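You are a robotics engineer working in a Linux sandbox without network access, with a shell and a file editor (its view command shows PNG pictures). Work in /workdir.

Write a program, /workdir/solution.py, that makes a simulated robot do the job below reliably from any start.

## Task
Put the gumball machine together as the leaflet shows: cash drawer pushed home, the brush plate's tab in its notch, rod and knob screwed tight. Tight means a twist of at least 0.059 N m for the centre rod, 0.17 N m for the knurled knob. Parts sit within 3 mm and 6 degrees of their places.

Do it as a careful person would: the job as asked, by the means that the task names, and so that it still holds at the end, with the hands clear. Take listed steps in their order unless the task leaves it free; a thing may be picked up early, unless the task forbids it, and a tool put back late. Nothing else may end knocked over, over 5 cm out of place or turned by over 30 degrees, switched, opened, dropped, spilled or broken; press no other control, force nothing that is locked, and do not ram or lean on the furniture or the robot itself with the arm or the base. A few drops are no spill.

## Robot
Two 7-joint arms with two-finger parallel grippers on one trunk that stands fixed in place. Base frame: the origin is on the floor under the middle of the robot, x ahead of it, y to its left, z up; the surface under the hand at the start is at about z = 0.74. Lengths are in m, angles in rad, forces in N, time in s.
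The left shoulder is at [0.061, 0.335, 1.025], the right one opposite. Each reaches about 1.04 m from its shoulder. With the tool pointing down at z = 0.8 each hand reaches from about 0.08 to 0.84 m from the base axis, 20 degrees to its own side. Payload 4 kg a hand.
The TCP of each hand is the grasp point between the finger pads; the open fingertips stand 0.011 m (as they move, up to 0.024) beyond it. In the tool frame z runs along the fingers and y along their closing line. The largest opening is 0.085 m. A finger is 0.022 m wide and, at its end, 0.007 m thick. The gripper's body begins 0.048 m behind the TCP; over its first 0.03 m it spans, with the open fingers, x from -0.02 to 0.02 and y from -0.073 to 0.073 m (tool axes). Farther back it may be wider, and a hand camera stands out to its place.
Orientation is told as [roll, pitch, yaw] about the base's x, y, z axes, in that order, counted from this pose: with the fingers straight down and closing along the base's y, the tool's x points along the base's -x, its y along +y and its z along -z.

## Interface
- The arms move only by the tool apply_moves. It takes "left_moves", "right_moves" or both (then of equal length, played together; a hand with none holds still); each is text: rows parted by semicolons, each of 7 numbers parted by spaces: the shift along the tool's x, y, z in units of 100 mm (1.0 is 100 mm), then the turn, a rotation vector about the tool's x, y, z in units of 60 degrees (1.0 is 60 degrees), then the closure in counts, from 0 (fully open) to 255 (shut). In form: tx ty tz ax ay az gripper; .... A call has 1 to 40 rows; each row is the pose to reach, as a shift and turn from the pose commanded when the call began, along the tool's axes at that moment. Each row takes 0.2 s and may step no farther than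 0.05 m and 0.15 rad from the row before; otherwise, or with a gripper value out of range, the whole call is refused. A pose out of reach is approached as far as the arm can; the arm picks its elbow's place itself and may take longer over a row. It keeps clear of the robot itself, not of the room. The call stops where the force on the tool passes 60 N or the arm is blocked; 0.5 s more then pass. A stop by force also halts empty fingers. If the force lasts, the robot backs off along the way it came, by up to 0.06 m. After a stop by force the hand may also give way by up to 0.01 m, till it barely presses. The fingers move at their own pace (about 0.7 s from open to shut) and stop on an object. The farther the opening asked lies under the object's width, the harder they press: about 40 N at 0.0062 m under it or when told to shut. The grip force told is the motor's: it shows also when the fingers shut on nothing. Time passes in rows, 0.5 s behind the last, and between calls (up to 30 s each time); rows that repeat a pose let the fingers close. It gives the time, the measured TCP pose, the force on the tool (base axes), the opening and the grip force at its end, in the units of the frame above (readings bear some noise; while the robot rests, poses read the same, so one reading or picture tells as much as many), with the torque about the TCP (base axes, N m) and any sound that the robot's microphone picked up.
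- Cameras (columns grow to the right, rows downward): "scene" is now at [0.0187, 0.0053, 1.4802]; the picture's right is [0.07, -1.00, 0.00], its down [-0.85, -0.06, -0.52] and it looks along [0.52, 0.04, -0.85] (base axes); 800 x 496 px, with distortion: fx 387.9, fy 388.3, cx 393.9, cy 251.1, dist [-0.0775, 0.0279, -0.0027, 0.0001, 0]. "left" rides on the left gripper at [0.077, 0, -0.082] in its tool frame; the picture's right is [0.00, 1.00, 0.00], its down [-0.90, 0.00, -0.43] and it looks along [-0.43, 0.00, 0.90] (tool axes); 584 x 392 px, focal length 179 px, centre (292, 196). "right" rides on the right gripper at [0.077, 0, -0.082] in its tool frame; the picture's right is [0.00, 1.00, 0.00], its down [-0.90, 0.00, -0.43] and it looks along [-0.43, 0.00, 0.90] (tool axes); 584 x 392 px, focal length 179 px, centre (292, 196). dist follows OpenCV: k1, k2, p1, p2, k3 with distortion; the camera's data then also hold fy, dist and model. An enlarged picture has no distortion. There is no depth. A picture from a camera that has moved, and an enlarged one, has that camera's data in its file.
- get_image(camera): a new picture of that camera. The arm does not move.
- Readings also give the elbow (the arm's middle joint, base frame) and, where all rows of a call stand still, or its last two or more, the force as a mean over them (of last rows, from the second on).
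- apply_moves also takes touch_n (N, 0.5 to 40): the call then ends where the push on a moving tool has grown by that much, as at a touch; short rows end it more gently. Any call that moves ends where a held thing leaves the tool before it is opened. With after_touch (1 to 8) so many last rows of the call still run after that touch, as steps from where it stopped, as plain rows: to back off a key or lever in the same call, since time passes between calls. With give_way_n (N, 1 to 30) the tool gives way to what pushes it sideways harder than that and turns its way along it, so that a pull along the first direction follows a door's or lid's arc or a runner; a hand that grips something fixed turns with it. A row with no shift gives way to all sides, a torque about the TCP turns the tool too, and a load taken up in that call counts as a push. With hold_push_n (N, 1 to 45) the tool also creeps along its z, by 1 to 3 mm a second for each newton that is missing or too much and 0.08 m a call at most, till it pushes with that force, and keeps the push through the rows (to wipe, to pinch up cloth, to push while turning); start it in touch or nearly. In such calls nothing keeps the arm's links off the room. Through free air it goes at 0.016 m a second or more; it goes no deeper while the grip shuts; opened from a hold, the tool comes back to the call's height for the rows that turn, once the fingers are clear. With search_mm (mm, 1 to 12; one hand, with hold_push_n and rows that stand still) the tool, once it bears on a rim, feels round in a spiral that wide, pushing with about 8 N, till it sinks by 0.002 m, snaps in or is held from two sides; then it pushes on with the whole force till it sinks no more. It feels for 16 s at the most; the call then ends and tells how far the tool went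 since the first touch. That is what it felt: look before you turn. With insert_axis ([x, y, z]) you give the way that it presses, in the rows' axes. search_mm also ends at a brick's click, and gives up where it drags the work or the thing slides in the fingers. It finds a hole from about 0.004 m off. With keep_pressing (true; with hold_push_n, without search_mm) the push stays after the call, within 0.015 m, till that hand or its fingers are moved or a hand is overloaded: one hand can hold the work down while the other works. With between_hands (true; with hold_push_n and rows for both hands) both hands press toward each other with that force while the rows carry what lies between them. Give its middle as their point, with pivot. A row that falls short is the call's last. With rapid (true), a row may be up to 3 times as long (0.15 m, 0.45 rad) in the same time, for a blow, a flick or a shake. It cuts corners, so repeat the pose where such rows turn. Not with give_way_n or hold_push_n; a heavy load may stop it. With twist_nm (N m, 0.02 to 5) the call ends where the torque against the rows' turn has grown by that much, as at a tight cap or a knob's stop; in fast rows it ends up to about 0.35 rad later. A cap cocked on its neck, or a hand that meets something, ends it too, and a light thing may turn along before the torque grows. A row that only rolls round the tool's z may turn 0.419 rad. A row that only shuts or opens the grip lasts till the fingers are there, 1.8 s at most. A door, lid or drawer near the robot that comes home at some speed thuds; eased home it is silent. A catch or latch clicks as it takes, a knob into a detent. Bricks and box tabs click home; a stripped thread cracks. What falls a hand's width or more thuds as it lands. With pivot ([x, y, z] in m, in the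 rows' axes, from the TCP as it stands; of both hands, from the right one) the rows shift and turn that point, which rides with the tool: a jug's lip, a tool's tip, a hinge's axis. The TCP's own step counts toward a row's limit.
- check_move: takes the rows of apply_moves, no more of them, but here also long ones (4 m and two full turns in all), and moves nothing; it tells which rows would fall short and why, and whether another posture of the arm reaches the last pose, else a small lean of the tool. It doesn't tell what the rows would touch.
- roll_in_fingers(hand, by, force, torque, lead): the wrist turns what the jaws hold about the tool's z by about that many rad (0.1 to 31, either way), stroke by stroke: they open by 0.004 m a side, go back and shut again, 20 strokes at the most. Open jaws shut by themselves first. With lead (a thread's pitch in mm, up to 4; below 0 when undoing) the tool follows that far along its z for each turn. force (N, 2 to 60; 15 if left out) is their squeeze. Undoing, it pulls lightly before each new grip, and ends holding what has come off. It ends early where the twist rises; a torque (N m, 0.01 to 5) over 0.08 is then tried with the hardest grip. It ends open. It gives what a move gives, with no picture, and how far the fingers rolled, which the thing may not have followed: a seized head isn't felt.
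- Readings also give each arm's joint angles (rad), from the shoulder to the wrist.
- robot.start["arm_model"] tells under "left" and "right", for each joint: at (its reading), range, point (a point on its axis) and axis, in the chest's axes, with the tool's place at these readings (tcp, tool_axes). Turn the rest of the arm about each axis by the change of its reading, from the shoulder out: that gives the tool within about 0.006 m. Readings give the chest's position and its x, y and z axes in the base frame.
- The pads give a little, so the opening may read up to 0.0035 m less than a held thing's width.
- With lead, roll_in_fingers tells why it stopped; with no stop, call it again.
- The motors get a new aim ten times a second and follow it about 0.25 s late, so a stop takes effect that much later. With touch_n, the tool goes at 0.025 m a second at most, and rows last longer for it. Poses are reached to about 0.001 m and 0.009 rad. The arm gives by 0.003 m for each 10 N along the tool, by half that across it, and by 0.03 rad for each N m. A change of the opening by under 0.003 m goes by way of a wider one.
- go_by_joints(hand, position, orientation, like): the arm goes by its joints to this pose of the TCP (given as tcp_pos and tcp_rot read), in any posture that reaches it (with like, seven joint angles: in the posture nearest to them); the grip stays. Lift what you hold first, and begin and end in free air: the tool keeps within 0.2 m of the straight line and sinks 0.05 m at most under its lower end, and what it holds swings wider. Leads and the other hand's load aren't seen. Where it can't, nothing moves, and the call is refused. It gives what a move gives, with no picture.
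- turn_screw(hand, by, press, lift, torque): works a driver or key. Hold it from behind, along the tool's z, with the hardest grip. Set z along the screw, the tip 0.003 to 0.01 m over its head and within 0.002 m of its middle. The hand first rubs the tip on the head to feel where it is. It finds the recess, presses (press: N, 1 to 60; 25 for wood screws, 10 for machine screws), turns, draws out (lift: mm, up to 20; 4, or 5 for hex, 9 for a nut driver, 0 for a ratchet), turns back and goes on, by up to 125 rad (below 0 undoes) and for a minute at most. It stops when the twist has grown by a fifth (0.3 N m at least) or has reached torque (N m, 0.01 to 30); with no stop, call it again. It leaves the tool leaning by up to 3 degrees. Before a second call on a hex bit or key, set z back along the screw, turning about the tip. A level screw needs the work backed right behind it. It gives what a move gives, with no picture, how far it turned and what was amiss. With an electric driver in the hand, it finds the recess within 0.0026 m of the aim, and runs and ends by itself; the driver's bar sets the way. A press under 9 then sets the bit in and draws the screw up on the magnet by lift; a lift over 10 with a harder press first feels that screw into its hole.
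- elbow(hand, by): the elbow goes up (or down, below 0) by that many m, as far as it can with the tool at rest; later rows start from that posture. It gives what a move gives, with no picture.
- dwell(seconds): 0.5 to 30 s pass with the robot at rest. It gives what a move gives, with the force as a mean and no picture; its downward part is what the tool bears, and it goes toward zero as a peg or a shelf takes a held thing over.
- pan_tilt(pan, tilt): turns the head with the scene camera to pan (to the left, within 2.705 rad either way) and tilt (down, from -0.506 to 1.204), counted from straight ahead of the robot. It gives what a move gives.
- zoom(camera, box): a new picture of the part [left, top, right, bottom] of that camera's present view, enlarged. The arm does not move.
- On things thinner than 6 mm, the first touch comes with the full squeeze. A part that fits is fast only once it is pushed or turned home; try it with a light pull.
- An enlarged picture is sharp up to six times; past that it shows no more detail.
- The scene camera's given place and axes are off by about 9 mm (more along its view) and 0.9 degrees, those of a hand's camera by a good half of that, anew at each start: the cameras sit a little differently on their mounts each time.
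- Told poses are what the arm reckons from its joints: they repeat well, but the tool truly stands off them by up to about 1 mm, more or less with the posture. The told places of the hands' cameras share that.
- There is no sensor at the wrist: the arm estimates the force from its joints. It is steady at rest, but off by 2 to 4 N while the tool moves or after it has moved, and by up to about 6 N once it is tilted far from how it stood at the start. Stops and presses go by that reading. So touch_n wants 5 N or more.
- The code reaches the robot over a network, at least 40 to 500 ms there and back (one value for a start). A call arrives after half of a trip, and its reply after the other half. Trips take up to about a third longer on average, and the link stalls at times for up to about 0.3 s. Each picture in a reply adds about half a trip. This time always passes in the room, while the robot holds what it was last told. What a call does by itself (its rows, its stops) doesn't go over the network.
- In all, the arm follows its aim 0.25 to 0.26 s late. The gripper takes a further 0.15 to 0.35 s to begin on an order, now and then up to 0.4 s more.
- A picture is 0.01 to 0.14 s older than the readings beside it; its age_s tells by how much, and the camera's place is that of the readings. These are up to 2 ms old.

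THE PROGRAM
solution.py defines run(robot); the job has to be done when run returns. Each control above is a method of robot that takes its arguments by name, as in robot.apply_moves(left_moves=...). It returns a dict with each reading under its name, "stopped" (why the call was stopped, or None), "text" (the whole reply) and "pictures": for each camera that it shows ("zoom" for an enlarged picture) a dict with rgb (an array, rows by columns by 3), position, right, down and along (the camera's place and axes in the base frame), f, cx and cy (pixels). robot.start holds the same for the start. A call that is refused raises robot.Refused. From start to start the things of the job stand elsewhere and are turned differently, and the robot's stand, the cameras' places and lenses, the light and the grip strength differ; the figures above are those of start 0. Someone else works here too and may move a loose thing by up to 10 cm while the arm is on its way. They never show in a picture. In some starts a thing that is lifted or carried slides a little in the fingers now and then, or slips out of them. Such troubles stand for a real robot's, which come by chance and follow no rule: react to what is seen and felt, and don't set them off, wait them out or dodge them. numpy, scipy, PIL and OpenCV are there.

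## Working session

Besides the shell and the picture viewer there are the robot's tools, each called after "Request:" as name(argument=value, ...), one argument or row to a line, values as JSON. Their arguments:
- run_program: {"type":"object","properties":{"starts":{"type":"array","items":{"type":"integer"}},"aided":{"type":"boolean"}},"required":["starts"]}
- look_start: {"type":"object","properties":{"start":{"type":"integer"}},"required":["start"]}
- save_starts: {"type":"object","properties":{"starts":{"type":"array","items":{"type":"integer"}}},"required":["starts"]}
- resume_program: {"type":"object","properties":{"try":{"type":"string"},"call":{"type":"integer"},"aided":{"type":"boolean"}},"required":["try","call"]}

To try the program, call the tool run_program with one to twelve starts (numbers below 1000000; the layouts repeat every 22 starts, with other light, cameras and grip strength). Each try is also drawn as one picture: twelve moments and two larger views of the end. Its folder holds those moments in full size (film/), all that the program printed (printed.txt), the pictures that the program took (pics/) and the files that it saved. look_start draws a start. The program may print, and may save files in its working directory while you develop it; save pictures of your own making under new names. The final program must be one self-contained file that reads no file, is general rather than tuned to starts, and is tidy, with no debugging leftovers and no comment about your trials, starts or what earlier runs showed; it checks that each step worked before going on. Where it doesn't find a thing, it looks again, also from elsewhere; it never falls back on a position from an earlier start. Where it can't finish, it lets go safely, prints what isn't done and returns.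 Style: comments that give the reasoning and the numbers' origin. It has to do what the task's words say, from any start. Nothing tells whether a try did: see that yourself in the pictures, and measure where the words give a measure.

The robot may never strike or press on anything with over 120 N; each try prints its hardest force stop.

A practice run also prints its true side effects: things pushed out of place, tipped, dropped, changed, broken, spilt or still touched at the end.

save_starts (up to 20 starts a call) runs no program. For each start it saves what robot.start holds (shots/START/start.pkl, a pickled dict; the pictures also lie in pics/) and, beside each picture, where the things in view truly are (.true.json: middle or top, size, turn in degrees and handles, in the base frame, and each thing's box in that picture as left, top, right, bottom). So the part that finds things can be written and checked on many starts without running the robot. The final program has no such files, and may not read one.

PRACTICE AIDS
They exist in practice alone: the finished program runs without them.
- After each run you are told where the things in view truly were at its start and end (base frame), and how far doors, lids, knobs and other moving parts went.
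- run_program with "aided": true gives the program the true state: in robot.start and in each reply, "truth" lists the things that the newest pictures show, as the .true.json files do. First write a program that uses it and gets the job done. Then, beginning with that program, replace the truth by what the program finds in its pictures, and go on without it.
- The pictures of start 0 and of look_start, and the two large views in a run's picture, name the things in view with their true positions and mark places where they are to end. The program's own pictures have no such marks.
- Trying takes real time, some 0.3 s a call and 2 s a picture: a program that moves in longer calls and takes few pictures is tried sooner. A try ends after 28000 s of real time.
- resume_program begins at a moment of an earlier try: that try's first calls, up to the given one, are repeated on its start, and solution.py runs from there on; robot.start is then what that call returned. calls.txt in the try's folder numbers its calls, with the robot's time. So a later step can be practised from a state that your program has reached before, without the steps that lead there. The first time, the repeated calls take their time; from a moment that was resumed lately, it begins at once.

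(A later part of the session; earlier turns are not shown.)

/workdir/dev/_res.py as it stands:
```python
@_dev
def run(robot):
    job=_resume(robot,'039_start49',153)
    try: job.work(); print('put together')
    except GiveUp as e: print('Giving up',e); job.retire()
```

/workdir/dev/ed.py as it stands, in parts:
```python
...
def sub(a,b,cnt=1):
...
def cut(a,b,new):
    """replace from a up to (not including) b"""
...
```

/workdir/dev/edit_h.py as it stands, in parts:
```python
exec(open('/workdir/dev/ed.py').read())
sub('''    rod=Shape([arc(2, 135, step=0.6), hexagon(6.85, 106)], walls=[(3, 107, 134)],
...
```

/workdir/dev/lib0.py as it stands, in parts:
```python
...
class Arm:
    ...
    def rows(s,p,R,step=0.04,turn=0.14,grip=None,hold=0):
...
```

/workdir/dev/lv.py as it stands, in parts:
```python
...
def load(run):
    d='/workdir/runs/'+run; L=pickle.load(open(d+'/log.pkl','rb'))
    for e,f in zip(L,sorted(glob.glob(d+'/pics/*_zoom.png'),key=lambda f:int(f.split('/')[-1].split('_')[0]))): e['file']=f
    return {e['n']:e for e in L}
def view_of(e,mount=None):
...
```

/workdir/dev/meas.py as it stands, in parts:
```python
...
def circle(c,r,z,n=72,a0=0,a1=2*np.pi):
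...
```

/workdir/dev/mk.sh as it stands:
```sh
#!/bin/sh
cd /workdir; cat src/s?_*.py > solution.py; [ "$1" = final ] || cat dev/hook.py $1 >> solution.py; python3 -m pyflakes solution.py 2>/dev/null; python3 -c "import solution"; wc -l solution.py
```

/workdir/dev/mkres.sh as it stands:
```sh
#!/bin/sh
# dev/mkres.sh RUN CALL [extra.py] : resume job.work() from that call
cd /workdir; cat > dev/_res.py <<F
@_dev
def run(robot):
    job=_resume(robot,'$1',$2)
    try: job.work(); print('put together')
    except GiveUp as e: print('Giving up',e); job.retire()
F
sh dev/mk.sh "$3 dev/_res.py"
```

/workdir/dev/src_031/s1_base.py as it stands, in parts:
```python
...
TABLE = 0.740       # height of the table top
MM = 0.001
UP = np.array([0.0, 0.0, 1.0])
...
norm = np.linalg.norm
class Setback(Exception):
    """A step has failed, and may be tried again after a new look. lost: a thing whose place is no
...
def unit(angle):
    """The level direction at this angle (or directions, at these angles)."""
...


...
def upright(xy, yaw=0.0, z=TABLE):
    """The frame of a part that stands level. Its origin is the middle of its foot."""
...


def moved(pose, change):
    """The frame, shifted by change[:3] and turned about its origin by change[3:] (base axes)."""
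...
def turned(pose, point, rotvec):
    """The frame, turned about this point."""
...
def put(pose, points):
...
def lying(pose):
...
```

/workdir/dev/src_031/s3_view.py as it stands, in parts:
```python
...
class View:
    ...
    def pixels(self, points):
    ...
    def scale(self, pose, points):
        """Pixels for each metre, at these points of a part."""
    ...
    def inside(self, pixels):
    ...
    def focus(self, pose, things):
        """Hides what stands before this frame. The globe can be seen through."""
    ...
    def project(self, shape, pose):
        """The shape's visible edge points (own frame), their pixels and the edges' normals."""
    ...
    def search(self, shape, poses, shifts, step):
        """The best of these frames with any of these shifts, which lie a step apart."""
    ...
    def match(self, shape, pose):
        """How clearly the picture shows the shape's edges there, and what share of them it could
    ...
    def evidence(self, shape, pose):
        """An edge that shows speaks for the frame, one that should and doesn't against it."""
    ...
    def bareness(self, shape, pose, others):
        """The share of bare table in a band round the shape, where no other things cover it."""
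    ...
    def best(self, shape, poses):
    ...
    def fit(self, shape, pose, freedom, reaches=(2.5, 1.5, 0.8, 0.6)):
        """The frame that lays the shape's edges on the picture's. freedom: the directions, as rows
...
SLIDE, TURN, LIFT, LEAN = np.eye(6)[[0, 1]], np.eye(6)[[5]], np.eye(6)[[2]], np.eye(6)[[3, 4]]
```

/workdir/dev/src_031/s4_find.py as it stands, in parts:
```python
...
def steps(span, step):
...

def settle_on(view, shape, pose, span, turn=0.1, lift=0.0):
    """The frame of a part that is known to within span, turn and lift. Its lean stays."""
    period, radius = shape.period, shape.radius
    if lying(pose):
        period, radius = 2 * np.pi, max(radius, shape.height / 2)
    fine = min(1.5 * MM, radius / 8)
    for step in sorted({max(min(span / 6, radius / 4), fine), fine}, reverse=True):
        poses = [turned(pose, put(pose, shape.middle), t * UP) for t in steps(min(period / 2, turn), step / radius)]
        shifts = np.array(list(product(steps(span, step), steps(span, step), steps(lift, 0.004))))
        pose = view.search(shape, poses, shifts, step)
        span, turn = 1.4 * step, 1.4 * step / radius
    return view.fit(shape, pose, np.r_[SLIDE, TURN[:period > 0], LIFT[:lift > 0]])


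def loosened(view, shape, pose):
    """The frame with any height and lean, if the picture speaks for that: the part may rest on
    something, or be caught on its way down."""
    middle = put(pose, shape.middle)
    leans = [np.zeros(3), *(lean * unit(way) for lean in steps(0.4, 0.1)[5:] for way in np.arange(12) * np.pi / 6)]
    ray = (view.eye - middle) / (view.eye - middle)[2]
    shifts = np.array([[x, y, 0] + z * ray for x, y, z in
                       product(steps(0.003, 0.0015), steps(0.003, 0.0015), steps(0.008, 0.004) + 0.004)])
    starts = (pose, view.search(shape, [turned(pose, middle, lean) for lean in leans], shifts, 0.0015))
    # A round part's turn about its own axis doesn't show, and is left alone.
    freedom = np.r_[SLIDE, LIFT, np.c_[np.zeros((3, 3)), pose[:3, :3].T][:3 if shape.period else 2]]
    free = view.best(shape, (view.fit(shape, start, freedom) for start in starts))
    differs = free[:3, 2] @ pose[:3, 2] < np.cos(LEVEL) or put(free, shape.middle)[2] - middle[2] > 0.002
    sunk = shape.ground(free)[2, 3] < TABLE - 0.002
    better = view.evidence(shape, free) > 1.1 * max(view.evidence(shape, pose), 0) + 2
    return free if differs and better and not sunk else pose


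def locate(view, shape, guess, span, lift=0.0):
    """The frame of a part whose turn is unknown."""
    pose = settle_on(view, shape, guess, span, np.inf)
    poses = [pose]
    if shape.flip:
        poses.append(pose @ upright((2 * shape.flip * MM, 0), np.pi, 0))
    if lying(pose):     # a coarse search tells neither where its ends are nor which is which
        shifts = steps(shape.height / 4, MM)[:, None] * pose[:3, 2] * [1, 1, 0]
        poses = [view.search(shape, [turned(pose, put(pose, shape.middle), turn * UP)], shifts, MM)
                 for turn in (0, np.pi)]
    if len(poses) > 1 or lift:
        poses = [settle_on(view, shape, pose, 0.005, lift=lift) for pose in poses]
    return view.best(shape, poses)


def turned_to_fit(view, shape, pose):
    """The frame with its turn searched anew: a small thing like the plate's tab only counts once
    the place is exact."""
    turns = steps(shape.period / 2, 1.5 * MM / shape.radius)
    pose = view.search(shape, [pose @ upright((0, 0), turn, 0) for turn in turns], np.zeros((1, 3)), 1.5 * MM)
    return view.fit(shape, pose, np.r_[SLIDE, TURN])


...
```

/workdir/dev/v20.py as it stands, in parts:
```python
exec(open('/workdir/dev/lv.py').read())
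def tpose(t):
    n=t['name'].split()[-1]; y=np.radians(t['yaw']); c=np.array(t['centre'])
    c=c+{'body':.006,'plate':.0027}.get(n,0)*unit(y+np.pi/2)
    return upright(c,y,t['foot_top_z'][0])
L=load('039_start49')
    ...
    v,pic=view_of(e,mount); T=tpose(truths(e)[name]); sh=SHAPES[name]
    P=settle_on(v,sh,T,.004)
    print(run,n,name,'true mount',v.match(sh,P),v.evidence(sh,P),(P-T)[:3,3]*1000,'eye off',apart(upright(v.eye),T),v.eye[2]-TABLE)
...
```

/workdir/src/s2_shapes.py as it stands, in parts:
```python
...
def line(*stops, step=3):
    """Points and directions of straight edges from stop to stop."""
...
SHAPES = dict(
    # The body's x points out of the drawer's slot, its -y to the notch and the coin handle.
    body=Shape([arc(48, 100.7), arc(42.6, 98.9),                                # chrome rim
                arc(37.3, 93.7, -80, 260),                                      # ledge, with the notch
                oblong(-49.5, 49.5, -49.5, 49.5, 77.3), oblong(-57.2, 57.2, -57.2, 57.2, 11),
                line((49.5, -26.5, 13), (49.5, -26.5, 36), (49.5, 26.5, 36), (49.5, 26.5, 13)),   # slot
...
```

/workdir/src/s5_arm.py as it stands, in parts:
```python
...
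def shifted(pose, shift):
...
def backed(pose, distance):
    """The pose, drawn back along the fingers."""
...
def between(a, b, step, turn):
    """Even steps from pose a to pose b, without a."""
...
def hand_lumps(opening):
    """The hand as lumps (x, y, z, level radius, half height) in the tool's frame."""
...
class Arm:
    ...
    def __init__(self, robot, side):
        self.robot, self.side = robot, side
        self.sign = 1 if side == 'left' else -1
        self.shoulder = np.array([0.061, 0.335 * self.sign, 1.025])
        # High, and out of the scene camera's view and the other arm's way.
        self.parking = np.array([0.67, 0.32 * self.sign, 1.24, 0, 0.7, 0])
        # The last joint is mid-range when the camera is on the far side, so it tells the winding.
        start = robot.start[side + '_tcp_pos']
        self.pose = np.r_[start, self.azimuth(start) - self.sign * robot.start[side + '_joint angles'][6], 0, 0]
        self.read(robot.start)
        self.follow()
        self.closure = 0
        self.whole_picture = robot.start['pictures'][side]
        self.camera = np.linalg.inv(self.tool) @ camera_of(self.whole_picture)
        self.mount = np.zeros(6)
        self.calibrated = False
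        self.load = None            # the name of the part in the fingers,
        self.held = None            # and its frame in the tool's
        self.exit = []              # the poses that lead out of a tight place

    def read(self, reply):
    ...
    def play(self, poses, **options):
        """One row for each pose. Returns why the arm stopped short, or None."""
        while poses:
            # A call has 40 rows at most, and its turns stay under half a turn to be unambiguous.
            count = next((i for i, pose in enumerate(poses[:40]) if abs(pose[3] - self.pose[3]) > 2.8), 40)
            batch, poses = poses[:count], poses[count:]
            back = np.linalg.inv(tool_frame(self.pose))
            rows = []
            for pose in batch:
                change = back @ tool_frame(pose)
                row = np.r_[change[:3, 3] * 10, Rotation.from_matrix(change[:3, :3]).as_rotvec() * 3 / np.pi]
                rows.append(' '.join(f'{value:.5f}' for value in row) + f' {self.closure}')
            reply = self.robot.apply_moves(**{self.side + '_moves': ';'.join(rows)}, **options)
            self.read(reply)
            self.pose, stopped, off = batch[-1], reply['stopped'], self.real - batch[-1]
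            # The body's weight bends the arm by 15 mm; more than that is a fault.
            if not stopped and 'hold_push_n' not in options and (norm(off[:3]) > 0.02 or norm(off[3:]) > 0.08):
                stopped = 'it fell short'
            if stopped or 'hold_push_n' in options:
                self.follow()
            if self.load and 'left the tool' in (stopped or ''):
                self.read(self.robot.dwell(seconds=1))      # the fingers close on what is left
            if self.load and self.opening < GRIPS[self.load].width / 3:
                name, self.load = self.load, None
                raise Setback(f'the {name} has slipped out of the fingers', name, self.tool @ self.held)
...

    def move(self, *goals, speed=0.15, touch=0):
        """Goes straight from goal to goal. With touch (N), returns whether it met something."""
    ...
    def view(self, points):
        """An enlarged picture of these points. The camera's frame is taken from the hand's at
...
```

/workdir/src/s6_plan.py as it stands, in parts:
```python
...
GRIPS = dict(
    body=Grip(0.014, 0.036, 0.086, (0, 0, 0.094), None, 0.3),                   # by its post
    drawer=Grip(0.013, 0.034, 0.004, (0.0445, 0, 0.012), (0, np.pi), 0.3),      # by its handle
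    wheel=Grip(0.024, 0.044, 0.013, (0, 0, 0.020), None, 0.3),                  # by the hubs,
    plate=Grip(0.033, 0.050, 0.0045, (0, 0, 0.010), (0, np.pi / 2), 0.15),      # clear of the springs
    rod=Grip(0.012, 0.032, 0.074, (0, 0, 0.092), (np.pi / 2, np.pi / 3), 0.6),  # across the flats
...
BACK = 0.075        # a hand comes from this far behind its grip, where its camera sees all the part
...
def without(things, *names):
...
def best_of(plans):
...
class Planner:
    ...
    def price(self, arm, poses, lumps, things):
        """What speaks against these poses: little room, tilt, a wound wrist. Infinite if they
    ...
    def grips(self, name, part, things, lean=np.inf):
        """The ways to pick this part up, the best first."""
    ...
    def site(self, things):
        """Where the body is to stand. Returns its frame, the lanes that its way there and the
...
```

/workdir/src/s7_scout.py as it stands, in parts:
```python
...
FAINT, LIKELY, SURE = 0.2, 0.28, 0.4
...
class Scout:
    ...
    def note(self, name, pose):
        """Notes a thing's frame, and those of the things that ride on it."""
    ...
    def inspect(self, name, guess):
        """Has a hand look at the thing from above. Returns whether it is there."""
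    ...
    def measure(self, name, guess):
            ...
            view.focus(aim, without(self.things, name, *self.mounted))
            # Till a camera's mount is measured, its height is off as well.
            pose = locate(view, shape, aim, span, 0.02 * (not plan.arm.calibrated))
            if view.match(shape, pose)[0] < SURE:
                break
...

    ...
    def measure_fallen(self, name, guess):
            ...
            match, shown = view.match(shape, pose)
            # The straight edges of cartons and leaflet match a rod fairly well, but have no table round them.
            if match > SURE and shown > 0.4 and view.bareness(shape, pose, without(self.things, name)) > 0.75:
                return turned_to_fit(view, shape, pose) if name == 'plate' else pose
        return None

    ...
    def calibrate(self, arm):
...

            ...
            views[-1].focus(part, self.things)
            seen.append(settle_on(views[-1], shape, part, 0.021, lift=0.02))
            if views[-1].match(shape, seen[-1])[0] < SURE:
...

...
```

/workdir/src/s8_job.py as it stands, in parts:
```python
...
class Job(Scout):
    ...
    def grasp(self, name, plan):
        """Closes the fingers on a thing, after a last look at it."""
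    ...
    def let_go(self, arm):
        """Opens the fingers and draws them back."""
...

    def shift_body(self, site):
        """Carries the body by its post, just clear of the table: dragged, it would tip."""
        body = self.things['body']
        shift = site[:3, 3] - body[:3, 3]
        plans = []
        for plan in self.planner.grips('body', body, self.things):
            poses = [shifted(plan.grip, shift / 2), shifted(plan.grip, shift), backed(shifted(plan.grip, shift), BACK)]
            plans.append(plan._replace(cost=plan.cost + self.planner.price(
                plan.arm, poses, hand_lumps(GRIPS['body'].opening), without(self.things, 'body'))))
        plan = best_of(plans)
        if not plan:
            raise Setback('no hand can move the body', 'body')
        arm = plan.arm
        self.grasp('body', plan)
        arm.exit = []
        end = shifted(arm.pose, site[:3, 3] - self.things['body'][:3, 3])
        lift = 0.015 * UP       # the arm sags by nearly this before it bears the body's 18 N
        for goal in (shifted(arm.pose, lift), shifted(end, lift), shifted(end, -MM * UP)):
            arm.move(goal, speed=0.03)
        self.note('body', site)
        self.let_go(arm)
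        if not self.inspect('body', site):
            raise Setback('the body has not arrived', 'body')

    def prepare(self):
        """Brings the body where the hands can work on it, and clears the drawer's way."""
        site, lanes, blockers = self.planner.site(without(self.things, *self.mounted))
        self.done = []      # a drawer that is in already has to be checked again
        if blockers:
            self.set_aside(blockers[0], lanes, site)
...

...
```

```bash
cd /workdir; cp -r src dev/src_039; python3 - <<'E'
exec(open('/workdir/dev/ed.py').read())
cut("    def shift_body(self, site):","    def prepare(self):",'''    def shift_body(self, site):
        """Drags the body by its post. The pads can't be trusted with all its 18 N, and only keep it
        from tipping if the way is within 35 degrees of their closing line."""
        body = self.things['body']
        shift = site[:3, 3] - body[:3, 3]
        plans = []
        for plan in self.planner.grips('body', body, self.things):
            poses = [shifted(plan.grip, shift / 2), shifted(plan.grip, shift), backed(shifted(plan.grip, shift), BACK)]
            cost = self.planner.price(plan.arm, poses, hand_lumps(GRIPS['body'].opening), without(self.things, 'body'))
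            plans.append(plan._replace(cost=plan.cost + cost + 3 * (unit(plan.grip[3]) @ shift / norm(shift)) ** 2))
        plan = best_of(plans)
        if not plan:
            raise Setback('no hand can move the body', 'body')
        arm = plan.arm
        self.grasp('body', plan)
        arm.exit = []
        lift = 0.007 * UP       # the arm gives by this, and bears half the weight
        start = shifted(arm.pose, lift)
        for goal in [start, *between(start, shifted(start, site[:3, 3] - self.things['body'][:3, 3]), 0.025, 1)]:
            arm.move(goal, speed=0.03)
            if arm.real[2] > goal[2]:       # as the body tips, its post rises
                break
        arm.move(shifted(arm.pose, -lift), speed=0.03)
        self.note('body', site)
        self.let_go(arm)
        if not self.inspect('body', site):
            raise Setback('the body has not arrived', 'body')

''')
sub("""            # The body's weight bends the arm by 15 mm; more than that is a fault.
""","""            # A load or a push bends the arm by some mm; much more than that is a fault.
""")
cut("def settle_on(","def loosened(",'''def settle_on(view, shape, pose, span, turn=0.1):
    """The frame of a part that is known to within span and turn. Its height and lean stay."""
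    period, radius = shape.period, shape.radius
    if lying(pose):
        period, radius = 2 * np.pi, max(radius, shape.height / 2)
    fine = min(1.5 * MM, radius / 8)
    for step in sorted({max(min(span / 6, radius / 4), fine), fine}, reverse=True):
        poses = [turned(pose, put(pose, shape.middle), t * UP) for t in steps(min(period / 2, turn), step / radius)]
        shifts = np.array(list(product(steps(span, step), steps(span, step), [0])))
        pose = view.search(shape, poses, shifts, step)
        span, turn = 1.4 * step, 1.4 * step / radius
    return view.fit(shape, pose, np.r_[SLIDE, TURN[:period > 0]])


def at_any_height(view, shape, pose, span):
    """The same for a camera whose mount is not yet measured, and whose height may be 20 mm off."""
    ray = view.eye - put(pose, shape.middle)
    poses = (settle_on(view, shape, moved(pose, np.r_[z * ray / ray[2], 0, 0, 0]), span) for z in steps(0.02, 0.004))
    return view.fit(shape, view.best(shape, poses), np.r_[SLIDE, LIFT, TURN[:shape.period > 0]])


''')
cut("def locate(view","def turned_to_fit(",'''def locate(view, shape, guess, span, refine=settle_on):
    """The frame of a part whose turn is unknown."""
    pose = settle_on(view, shape, guess, span, np.inf)
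    poses = [pose]
    if shape.flip:
        poses.append(pose @ upright((2 * shape.flip * MM, 0), np.pi, 0))
    if lying(pose):     # a coarse search tells neither where its ends are nor which is which
        shifts = steps(shape.height / 4, MM)[:, None] * pose[:3, 2] * [1, 1, 0]
        poses = [view.search(shape, [turned(pose, put(pose, shape.middle), turn * UP)], shifts, MM)
                 for turn in (0, np.pi)]
    if len(poses) > 1 or refine is not settle_on:
        poses = [refine(view, shape, pose, 0.005) for pose in poses]
    return view.best(shape, poses)


''')
sub("""            # Till a camera's mount is measured, its height is off as well.
            pose = locate(view, shape, aim, span, 0.02 * (not plan.arm.calibrated))
""","""            pose = locate(view, shape, aim, span, settle_on if plan.arm.calibrated else at_any_height)
""")
sub("seen.append(settle_on(views[-1], shape, part, 0.021, lift=0.02))","seen.append(at_any_height(views[-1], shape, part, 0.021))")
sub("""            # The straight edges of cartons and leaflet match a rod fairly well, but have no table round them.
            if match > SURE and shown > 0.4 and view.bareness(shape, pose, without(self.things, name)) > 0.75:
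""","""            # The straight edges of cartons and leaflet match a rod fairly well, but have table on one side
            # at most. A part at the table's edge still has more than that.
            bare = view.bareness(shape, pose, without(self.things, name))
            if match > SURE and shown > 0.6 and bare > (0.75 if name == 'rod' else 0.5):
""")
E
cat > dev/v21.py <<'E'
# regression: first measurements and calibration views, old against new height search
import sys,os,glob,pickle,time
from multiprocessing import Pool
os.environ['OMP_NUM_THREADS']='1'
exec(open('/workdir/dev/lv.py').read())
cv2.setNumThreads(1)
OLD={}
for f in sorted(glob.glob('/workdir/dev/src_039/s?_*.py')): exec(open(f).read(),OLD)
def tpose(t):
    n=t['name'].split()[-1]; y=np.radians(t['yaw']); c=np.array(t['centre'])
    c=c+{'body':.006,'plate':.0027}.get(n,0)*unit(y+np.pi/2)
    return upright(c,y,t['foot_top_z'][0])
def one(run):
    L=load(run); out=[]; rng=np.random.default_rng(0)
    for n,e in L.items():
        if e.get('why') not in('measure','calibrate') or abs(e['mount']).max()>0 or n>130: continue
        if e['why']=='measure':
            if not e.get('fits'): continue
            name=e['fits'][0][0]
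        else:
            c=[k for k in ('body','wheel','ring','drawer','lid','plate') if k in e['things']]
            v,pic=view_of(e); name=min(c,key=lambda k:norm(v.pixels(put(e['things'][k],SHAPES[k].middle))-v.size/2))
        if name not in e['things']: continue
        g=e['things'][name]; sh=SHAPES[name]; v,pic=view_of(e); v.focus(g,without(e['things'],name))
        t0=time.time()
        a=OLD['locate'](v,sh,g,.047,.02) if e['why']=='measure' else OLD['settle_on'](v,sh,g,.021,lift=.02)
        t1=time.time()
        b=locate(v,sh,g,.047,at_any_height) if e['why']=='measure' else at_any_height(v,sh,g,.021)
        out.append((run,n,e['why'],name,v.match(sh,a)[0],v.match(sh,b)[0],(a[2,3]-TABLE)*1000,(b[2,3]-TABLE)*1000,t1-t0,time.time()-t1))
    return out
runs=[os.path.basename(d) for d in sorted(glob.glob('/workdir/runs/039_*')+glob.glob('/workdir/runs/025_*'))]
with Pool(os.cpu_count()) as p: R=sum(p.map(one,runs),[])
for r in R:
    if abs(r[4]-r[5])>.06 or r[5]<.5: print('%s %d %s %s old %.2f new %.2f z %.1f %.1f'%r[:8])
print(len(R),'time',np.mean([r[8] for r in R]),np.mean([r[9] for r in R]),max(r[9] for r in R))
E
nproc; time python3 dev/v21.py
```

```text
2
025_start24 33 measure globe old 0.46 new 0.68 z -10.3 9.1
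025_start24 36 measure knob old 0.50 new 0.70 z -8.4 11.2
025_start25 36 measure knob old 0.52 new 0.72 z -25.8 4.0
025_start25 62 calibrate drawer old 0.65 new 0.77 z 9.7 9.6
025_start26 34 measure knob old 0.45 new 0.71 z -19.7 11.7
025_start27 36 measure knob old 0.48 new 0.69 z -28.6 0.4
039_start45 36 measure knob old 0.47 new 0.63 z -24.8 7.0
039_start46 39 measure knob old 0.44 new 0.72 z -21.3 -0.1
039_start47 33 measure globe old 0.60 new 0.70 z -15.5 4.3
039_start47 36 measure knob old 0.49 new 0.48 z -18.8 -13.2
039_start48 36 measure knob old 0.48 new 0.67 z -17.0 5.3
039_start48 59 calibrate ring old 0.02 new 0.02 z 39.6 17.7
039_start49 33 measure globe old 0.39 new 0.68 z -13.6 4.2
039_start49 94 measure globe old 0.37 new 0.68 z -13.8 4.1
039_start49 112 measure knob old 0.45 new 0.72 z -20.4 5.0
039_start50 38 measure knob old 0.48 new 0.76 z -15.7 9.2
039_start50 71 calibrate drawer old 0.58 new 0.73 z 10.4 -4.4
039_start51 36 measure knob old 0.45 new 0.69 z -23.7 9.1
039_start53 37 measure knob old 0.45 new 0.69 z -23.1 -3.8
039_start54 36 measure knob old 0.44 new 0.67 z -15.8 6.7
039_start55 36 measure knob old 0.38 new 0.66 z -27.4 -6.7
318 time 0.29747059435214634 0.5056584361214308 1.580918788909912
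real	2m28.977s
user	4m15.760s
sys	0m2.643s
```

```bash
cd /workdir; sed -n 328,338p runs/039_start50/calls.txt; N=$(awk '$1>330 && $4=="zoom"{print $1; exit}' runs/039_start50/calls.txt); echo $N; sh dev/mkres.sh 039_start50 $N
```

```text
328 881.5 s apply_moves
329 882.7 s apply_moves
330 883.8 s apply_moves
331 885.0 s apply_moves
332 886.2 s apply_moves
333 892.2 s apply_moves
334 892.3 s zoom
335 899.0 s apply_moves
336 900.1 s dwell
337 900.2 s zoom
338 901.9 s apply_moves
334
2304 solution.py
```

Request:
resume_program(
  try="039_start50",
  call=334,
  aided=true,
)

```text
start 50: the program ran to its end; ended at 1356 s after 253 calls; force stops 0; side effects: none; picture: runs/045_start50/film.png
truly, at the start (base frame, m): gumball machine body middle [0.587, 0.094, 0.797], turned 130.0 degrees; cash drawer middle [0.495, -0.078, 0.752], turned -94.0 degrees; dispensing wheel middle [0.43, 0.186, 0.753], turned -152.0 degrees; brush plate middle [0.478, 0.374, 0.747], turned 45.0 degrees; machine globe middle [0.615, 0.326, 0.796], turned 77.0 degrees; top ring middle [0.758, -0.088, 0.746], turned 52.0 degrees; machine lid middle [0.736, -0.326, 0.753], turned -155.0 degrees; centre rod middle [0.603, -0.101, 0.819], turned -98.0 degrees; knurled knob middle [0.44, 0.021, 0.749], turned -173.0 degrees; peg block middle [0.603, -0.101, 0.753], turned -98.0 degrees
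truly, at the end (base frame, m): gumball machine body middle [0.587, 0.094, 0.797], turned 130.0 degrees; cash drawer middle [0.567, 0.108, 0.764], turned 130.0 degrees; dispensing wheel middle [0.582, 0.09, 0.831], turned -149.0 degrees; brush plate middle [0.585, 0.091, 0.836], turned 130.0 degrees; machine globe middle [0.582, 0.089, 0.89], turned 53.0 degrees; machine lid middle [0.582, 0.089, 0.958], turned -74.0 degrees; centre rod middle [0.582, 0.09, 0.912], turned -106.0 degrees; knurled knob middle [0.417, 0.021, 0.753], turned 14.0 degrees; gumball refill carton middle [0.88, -0.315, 0.89], turned -91.0 degrees; toffee carton middle [0.88, 0.425, 0.89], turned -93.0 degrees
err [-33.5  -0.2  17.3] tt90
[514 1231s]   fallen knob None true [417.  21. 753.] 90
[514 1231s]   inspected knob False 
[514 1231s]   inspected knob False 
[514 1231s]   inspected knob False 
[514 1231s] HUNT knob
[517 1237s]   measure_fallen knob m 0.39/1.00 lean 90.0 err [ 502.5 -275.    17.3] tt90
[517 1237s]   fallen knob None true [417.  21. 753.] 90
[517 1237s]   inspected knob False 
[523 1248s]   measure_fallen knob m 0.29/1.00 lean 90.0 err [ 425.1 -247.5   17.3] tt90
[523 1248s]   fallen knob None true [417.  21. 753.] 90
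[523 1248s]   inspected knob False 
[526 1251s]   measure_fallen knob m 0.37/1.00 lean 90.0 err [ 455.7 -201.3   17.3] tt90
[526 1251s]   fallen knob None true [417.  21. 753.] 90
[526 1251s]   inspected knob False 
[526 1251s]   inspected knob False 
[532 1258s]   measure_fallen knob m 0.26/1.00 lean 90.0 err [ 509.  -260.7   17.3] tt90
[532 1258s]   fallen knob None true [417.  21. 753.] 90
[532 1258s]   inspected knob False 
[548 1291s]   measure_fallen knob m 0.47/1.00 lean 90.0 err [441.4 490.5  17.3] tt90
[548 1291s]   fallen knob None true [417.  21. 753.] 90
[548 1291s]   inspected knob False 
[557 1307s]   measure_fallen knob m 0.30/1.00 lean 90.0 err [427.7 341.   17.3] tt90
[557 1307s]   fallen knob None true [417.  21. 753.] 90
[557 1307s]   inspected knob False 
[560 1312s]   measure_fallen knob m 0.35/1.00 lean 84.5 err [135.3 149.9  43.6] tt90
[560 1312s]   fallen knob None true [417.  21. 753.] 90
[560 1312s]   inspected knob False 
[566 1323s]   measure_fallen knob m 0.44/0.38 lean 0.0 err [168.2 138.7   5. ] tt90
[566 1323s]   fallen knob None true [417.  21. 753.] 90
[566 1323s]   inspected knob False 
[569 1328s]   measure_fallen knob m 0.67/0.39 lean 88.0 err [ 99.1 105.2 112.4] tt90
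[569 1328s]   fallen knob None true [417.  21. 753.] 90
[569 1328s]   inspected knob False 
[575 1339s]   measure_fallen knob m 0.54/1.00 lean 90.0 err [491.2 328.9  17.3] tt90
[575 1339s]   fallen knob None true [417.  21. 753.] 90
[575 1339s]   inspected knob False 
[578 1342s]   measure_fallen knob m 0.59/1.00 lean 90.0 err [481.2 328.3  17.3] tt90
[578 1342s]   fallen knob None true [417.  21. 753.] 90
[578 1342s]   inspected knob False 
[578 1342s]   inspected knob False 
[584 1352s]   measure_fallen knob m 0.02/0.47 lean 90.0 err [251.7 258.7  17.3] tt90
[584 1352s]   fallen knob None true [417.  21. 753.] 90
[584 1352s]   inspected knob False 
Giving up the knob is nowhere on the table
[585 1356s] END real 1592s cpu 50s
```

```bash
cd /workdir; head -60 runs/045_start50/printed.txt | cut -c1-170
```

```text
[338 901s]   measure_fallen knob m 0.69/1.00 lean 180.0 err [-1.8 -2.4 17.3] tt180
[338 901s]   fallen knob mid [391.2  10.6 748.6] lean 180.0 true [393.  13. 749.] 180
[338 901s] ASIDE knob
[338 901s] GRASP knob left h 0.42 t 0.92 cost 2.20
[343 917s]   grasp knob m 0.65/1.00 lean 180.0 err [ 0.5  0.1 17.3] tt180
[346 925s]   opening 24.8
[350 934s]   look_in_hand knob m 0.17/0.84 lean 90.0 err [ 1.7 -7.9 17.9] tt90
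[350 934s]   look_in_hand knob m 0.51/0.81 lean 90.0 err [  2.5 -10.8  17.9] tt90
[350 934s]   held: grip point at [-3.3 -0.  22.1] lean 90.0
[352 938s]   lowered short 0.3 off [-0.4 -0.3] F [1.6 0.1 2.5]
[354 942s] DOUBT knob dropped from [422.1  11.6 752.3]
[359 956s]   measure_fallen knob m 0.37/1.00 lean 90.0 err [-33.4   1.8  17.3] tt90
[359 956s]   fallen knob None true [417.  21. 753.] 90
[359 956s]   inspected knob False 
[359 956s]   inspected knob False 
[359 956s] HUNT knob
[359 956s]   inspected knob False 
[365 963s]   measure_fallen knob m 0.68/0.64 lean 90.0 err [139.   -0.7  17.3] tt90
[365 963s]   fallen knob mid [562.8  25.6 752.3] lean 90.0 true [417.  21. 753.] 90
[365 963s] ASIDE knob
Trying again: no hand can take the knob to a free place.
[365 963s] DOUBT knob 
[370 977s]   measure_fallen knob m 0.38/1.00 lean 90.0 err [-33.4   1.7  17.3] tt90
[370 977s]   fallen knob None true [417.  21. 753.] 90
[370 977s]   inspected knob False 
[370 977s]   inspected knob False 
[370 977s] HUNT knob
[373 980s]   measure_fallen knob m 0.93/0.45 lean 85.9 err [126.1  21.7  16.9] tt90
[373 980s]   fallen knob None true [417.  21. 753.] 90
[373 980s]   inspected knob False 
[379 987s]   measure_fallen knob m 0.77/0.41 lean 90.0 err [120.   28.5  17.3] tt90
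[379 987s]   fallen knob None true [417.  21. 753.] 90
[379 987s]   inspected knob False 
[382 990s]   measure_fallen knob m 0.82/0.44 lean 90.0 err [130.6  14.2  17.3] tt90
[382 990s]   fallen knob None true [417.  21. 753.] 90
[382 990s]   inspected knob False 
[382 990s]   inspected knob False 
[391 1003s]   measure_fallen knob m 0.35/1.00 lean 90.0 err [ 444.1 -204.1   17.3] tt90
[391 1003s]   fallen knob None true [417.  21. 753.] 90
[391 1003s]   inspected knob False 
[394 1011s]   measure_fallen knob m 0.27/1.00 lean 90.0 err [433.3 169.5  17.3] tt90
[394 1011s]   fallen knob None true [417.  21. 753.] 90
[394 1011s]   inspected knob False 
[400 1020s]   measure_fallen knob m 0.41/1.00 lean 90.0 err [ 507.  -259.8   17.3] tt90
[400 1020s]   fallen knob mid [ 925.9 -230.4  752.3] lean 90.0 true [417.  21. 753.] 90
[400 1020s] ASIDE knob
Trying again: no hand can take the knob to a free place.
[400 1020s] DOUBT knob 
[405 1032s]   measure_fallen knob m 0.33/1.00 lean 90.0 err [-12.8  -2.5  17.3] tt90
[405 1032s]   fallen knob None true [417.  21. 753.] 90
[405 1032s]   inspected knob False 
[405 1032s]   inspected knob False 
[405 1032s] HUNT knob
[408 1038s]   measure_fallen knob m 0.52/1.00 lean 90.0 err [ 510.4 -260.3   17.3] tt90
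[408 1038s]   fallen knob None true [417.  21. 753.] 90
[408 1038s]   inspected knob False 
[414 1050s]   measure_fallen knob m 0.38/1.00 lean 90.0 err [ 445.9 -201.2   17.3] tt90
[414 1050s]   fallen knob None true [417.  21. 753.] 90
[414 1050s]   inspected knob False 
[417 1054s]   measure_fallen knob m 0.25/1.00 lean 90.0 err [ 411.3 -387.7   17.3] tt90
```

```bash
cd /workdir; python3 dev/lv.py 045_start50 3 343 350 359 365 370 405 400 356
```

```text
(no output)
```

View /workdir/pics/m1.png

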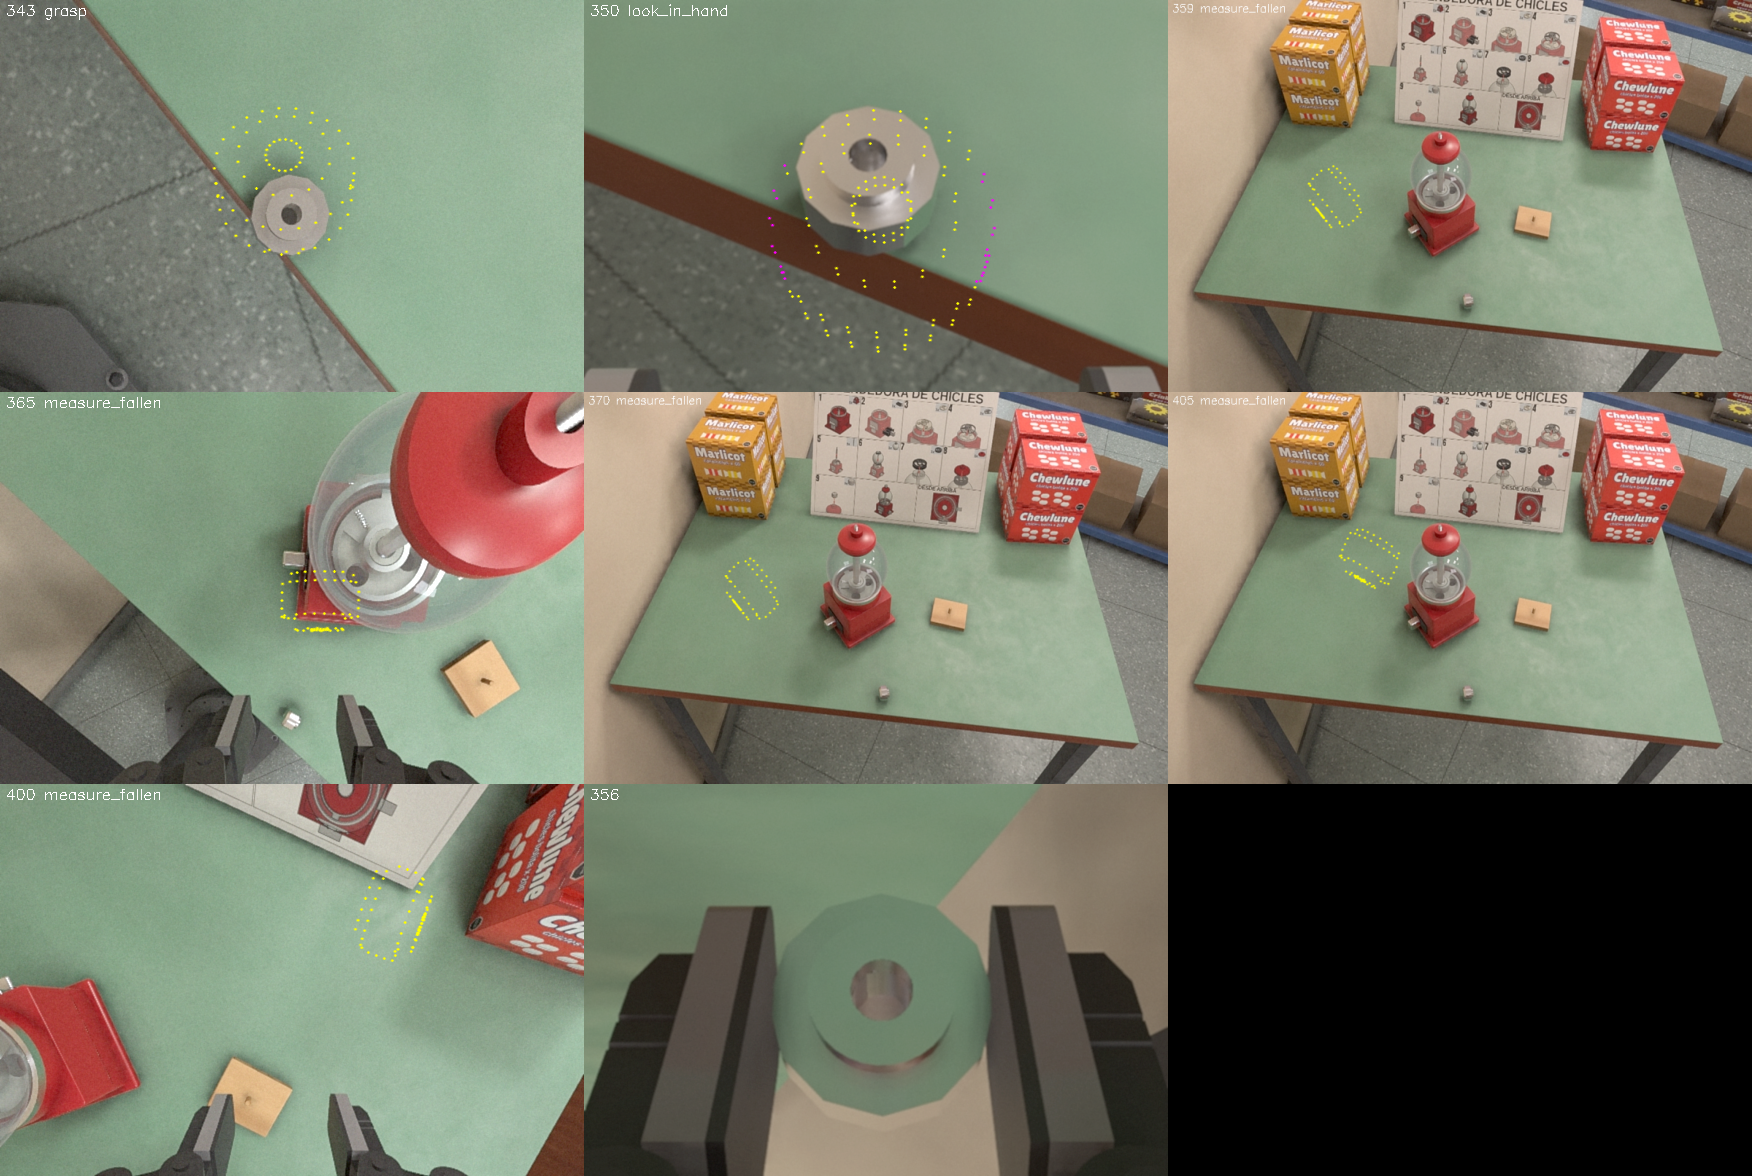

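```bash
cd /workdir; python3 - <<'E'
s=open('/workdir/dev/lv.py').read()
s=s.replace("key=lambda f:int(f.split('/')[-1].split('_')[0]))): e['file']=f","key=lambda f:int(f.split('/')[-1].split('_')[0]))[-len(L):]): e['file']=f")
open('/workdir/dev/lv.py','w').write(s)
E
ls runs/045_start50/pics | head -12; python3 dev/lv.py 045_start50 3 343 350 359 365 370 405 400 356
```

```text
382_zoom.json
382_zoom.png
383_left.json
383_left.png
384_right.json
384_right.png
385_zoom.json
385_zoom.png
388_zoom.json
388_zoom.png
394_zoom.json
394_zoom.png
```

View /workdir/pics/m1.png

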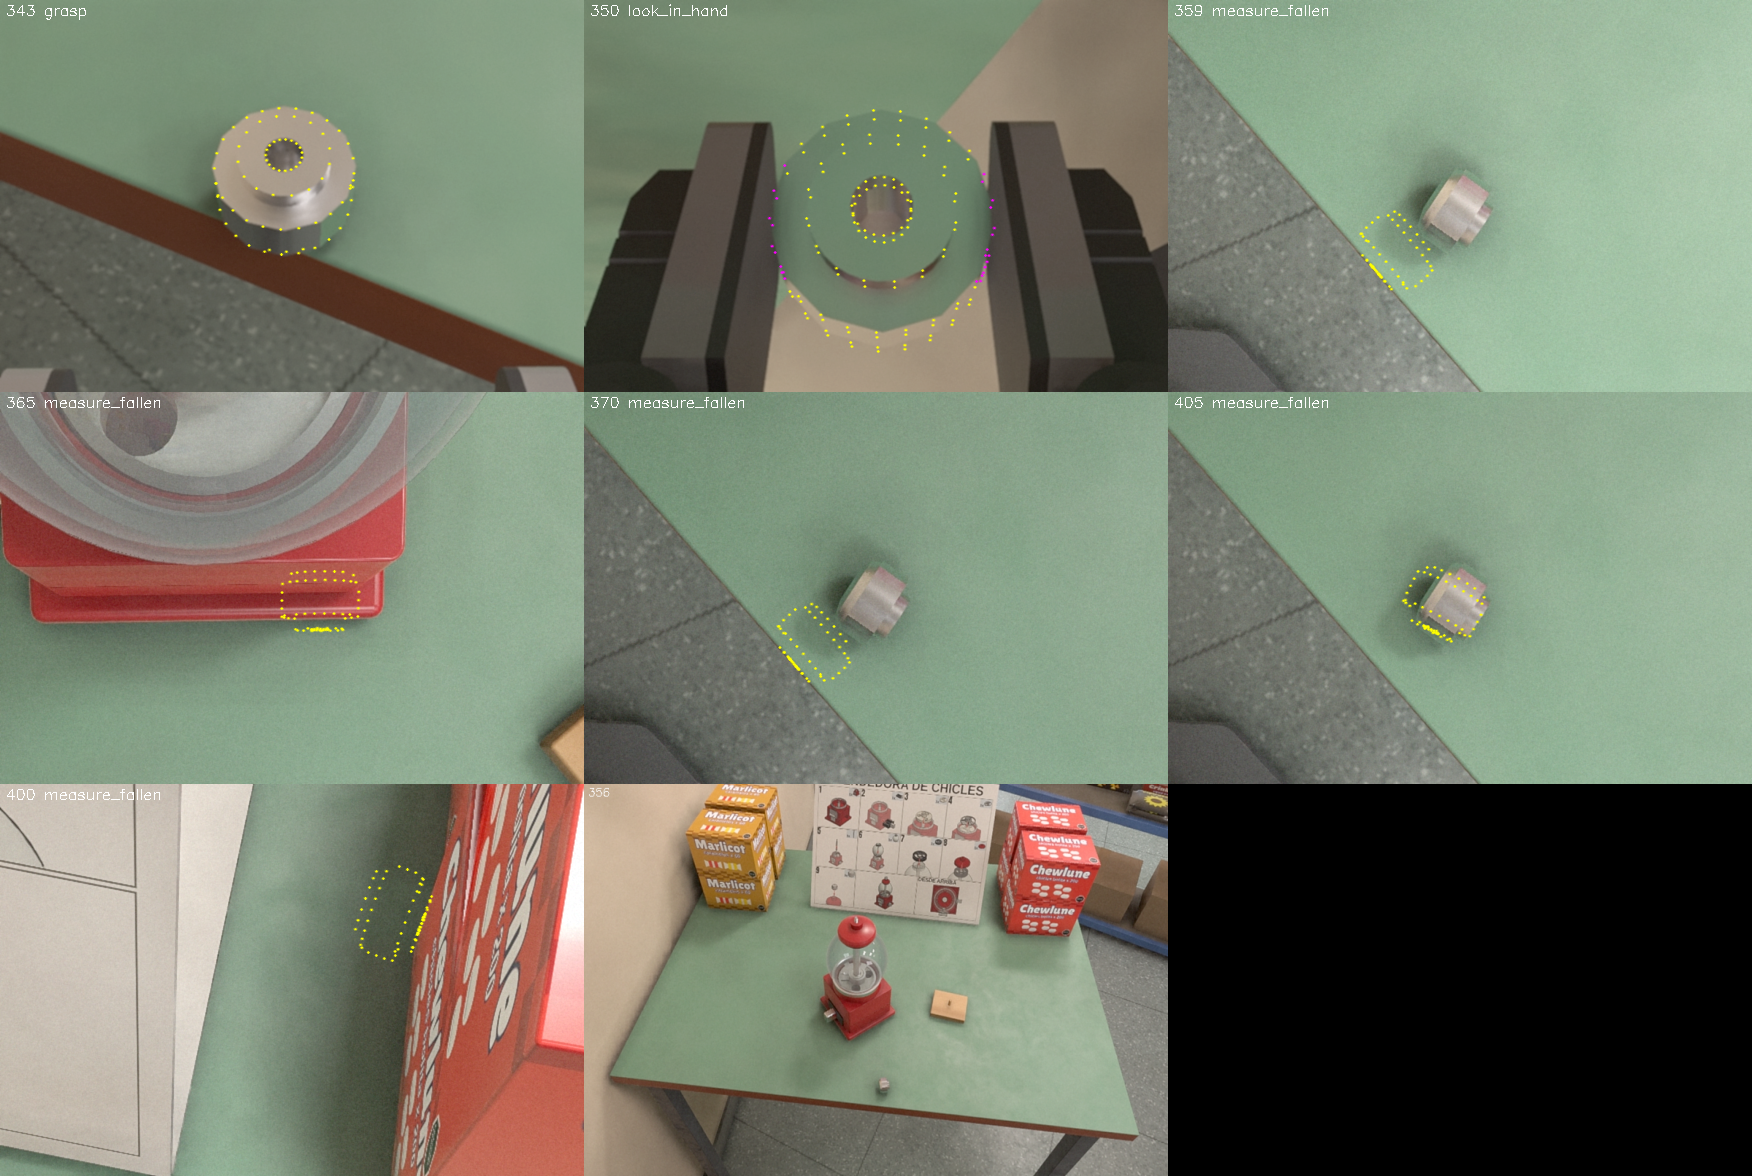

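```bash
cd /workdir; cat > dev/v22.py <<'E'
exec(open('/workdir/dev/lv.py').read())
L=load('045_start50'); sh=SHAPES['knob']; ims=[]
print([t for t in L[359]['truth'] if 'knob' in t['name']])
mid=np.array([.417,.021,.753]); rows=[]
for n,e in L.items():
    if n<356 or e['cam']=='scene' : continue
    v,pic=view_of(e); p=v.pixels(mid)
    if v.inside(p) and v.scale(upright(mid,0,mid[2]),np.zeros((1,3)))>1000: rows.append(n); print(n,e['why'],p,v.scale(upright(mid,0,mid[2]),np.zeros((1,3))),v.eye-mid)
e=L[359]; v,pic=view_of(e)
best=max((settle_on(v,sh,upright(mid,y)@sh.rests[1],.003,.1) for y in np.arange(0,6.28,.2)),key=lambda P:v.evidence(sh,P))
print(best,v.match(sh,best))
out=[]
for n in (359,405,514):
    v,pic=view_of(L[n]); c=v.pixels(mid).astype(int); k=6; r=55
    im=cv2.resize(pic['rgb'][c[1]-r:c[1]+r,c[0]-r:c[0]+r,::-1],None,fx=k,fy=k,interpolation=cv2.INTER_CUBIC); im2=im.copy()
    for p in v.project(sh,best)[1]: cv2.circle(im2,tuple(((p-c+r+.5)*k).astype(int)),2,(0,255,255),-1)
    out.append(np.vstack([im,im2]))
cv2.imwrite('/workdir/pics/m1.png',np.hstack(out))
E
python3 dev/v22.py
```

```text
[{'name': 'knurled knob', 'centre': [0.417, 0.021, 0.753], 'size': [0.025, 0.025, 0.018], 'yaw': 14.0, 'tilt': 90, 'foot_top_z': [0.735, 0.77]}]
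359 measure_fallen [287.672 202.524] 3114.202875186071 [-0.036  0.003  0.29 ]
370 measure_fallen [288.511 202.049] 3110.835981520008 [-0.036  0.002  0.291]
405 measure_fallen [286.601 203.463] 3099.9841668967897 [-0.036  0.002  0.29 ]
431 measure_fallen [287.931 204.442] 3099.1864556282776 [-0.036  0.002  0.29 ]
514 measure_fallen [288.008 203.901] 3095.3687111439003 [-0.036  0.002  0.29 ]
[[-0.    -0.976 -0.217  0.416]
 [ 0.    -0.217  0.976  0.01 ]
 [-1.     0.     0.     0.752]
 [ 0.     0.     0.     1.   ]] (np.float64(0.4799498888035317), np.float64(1.0))
```

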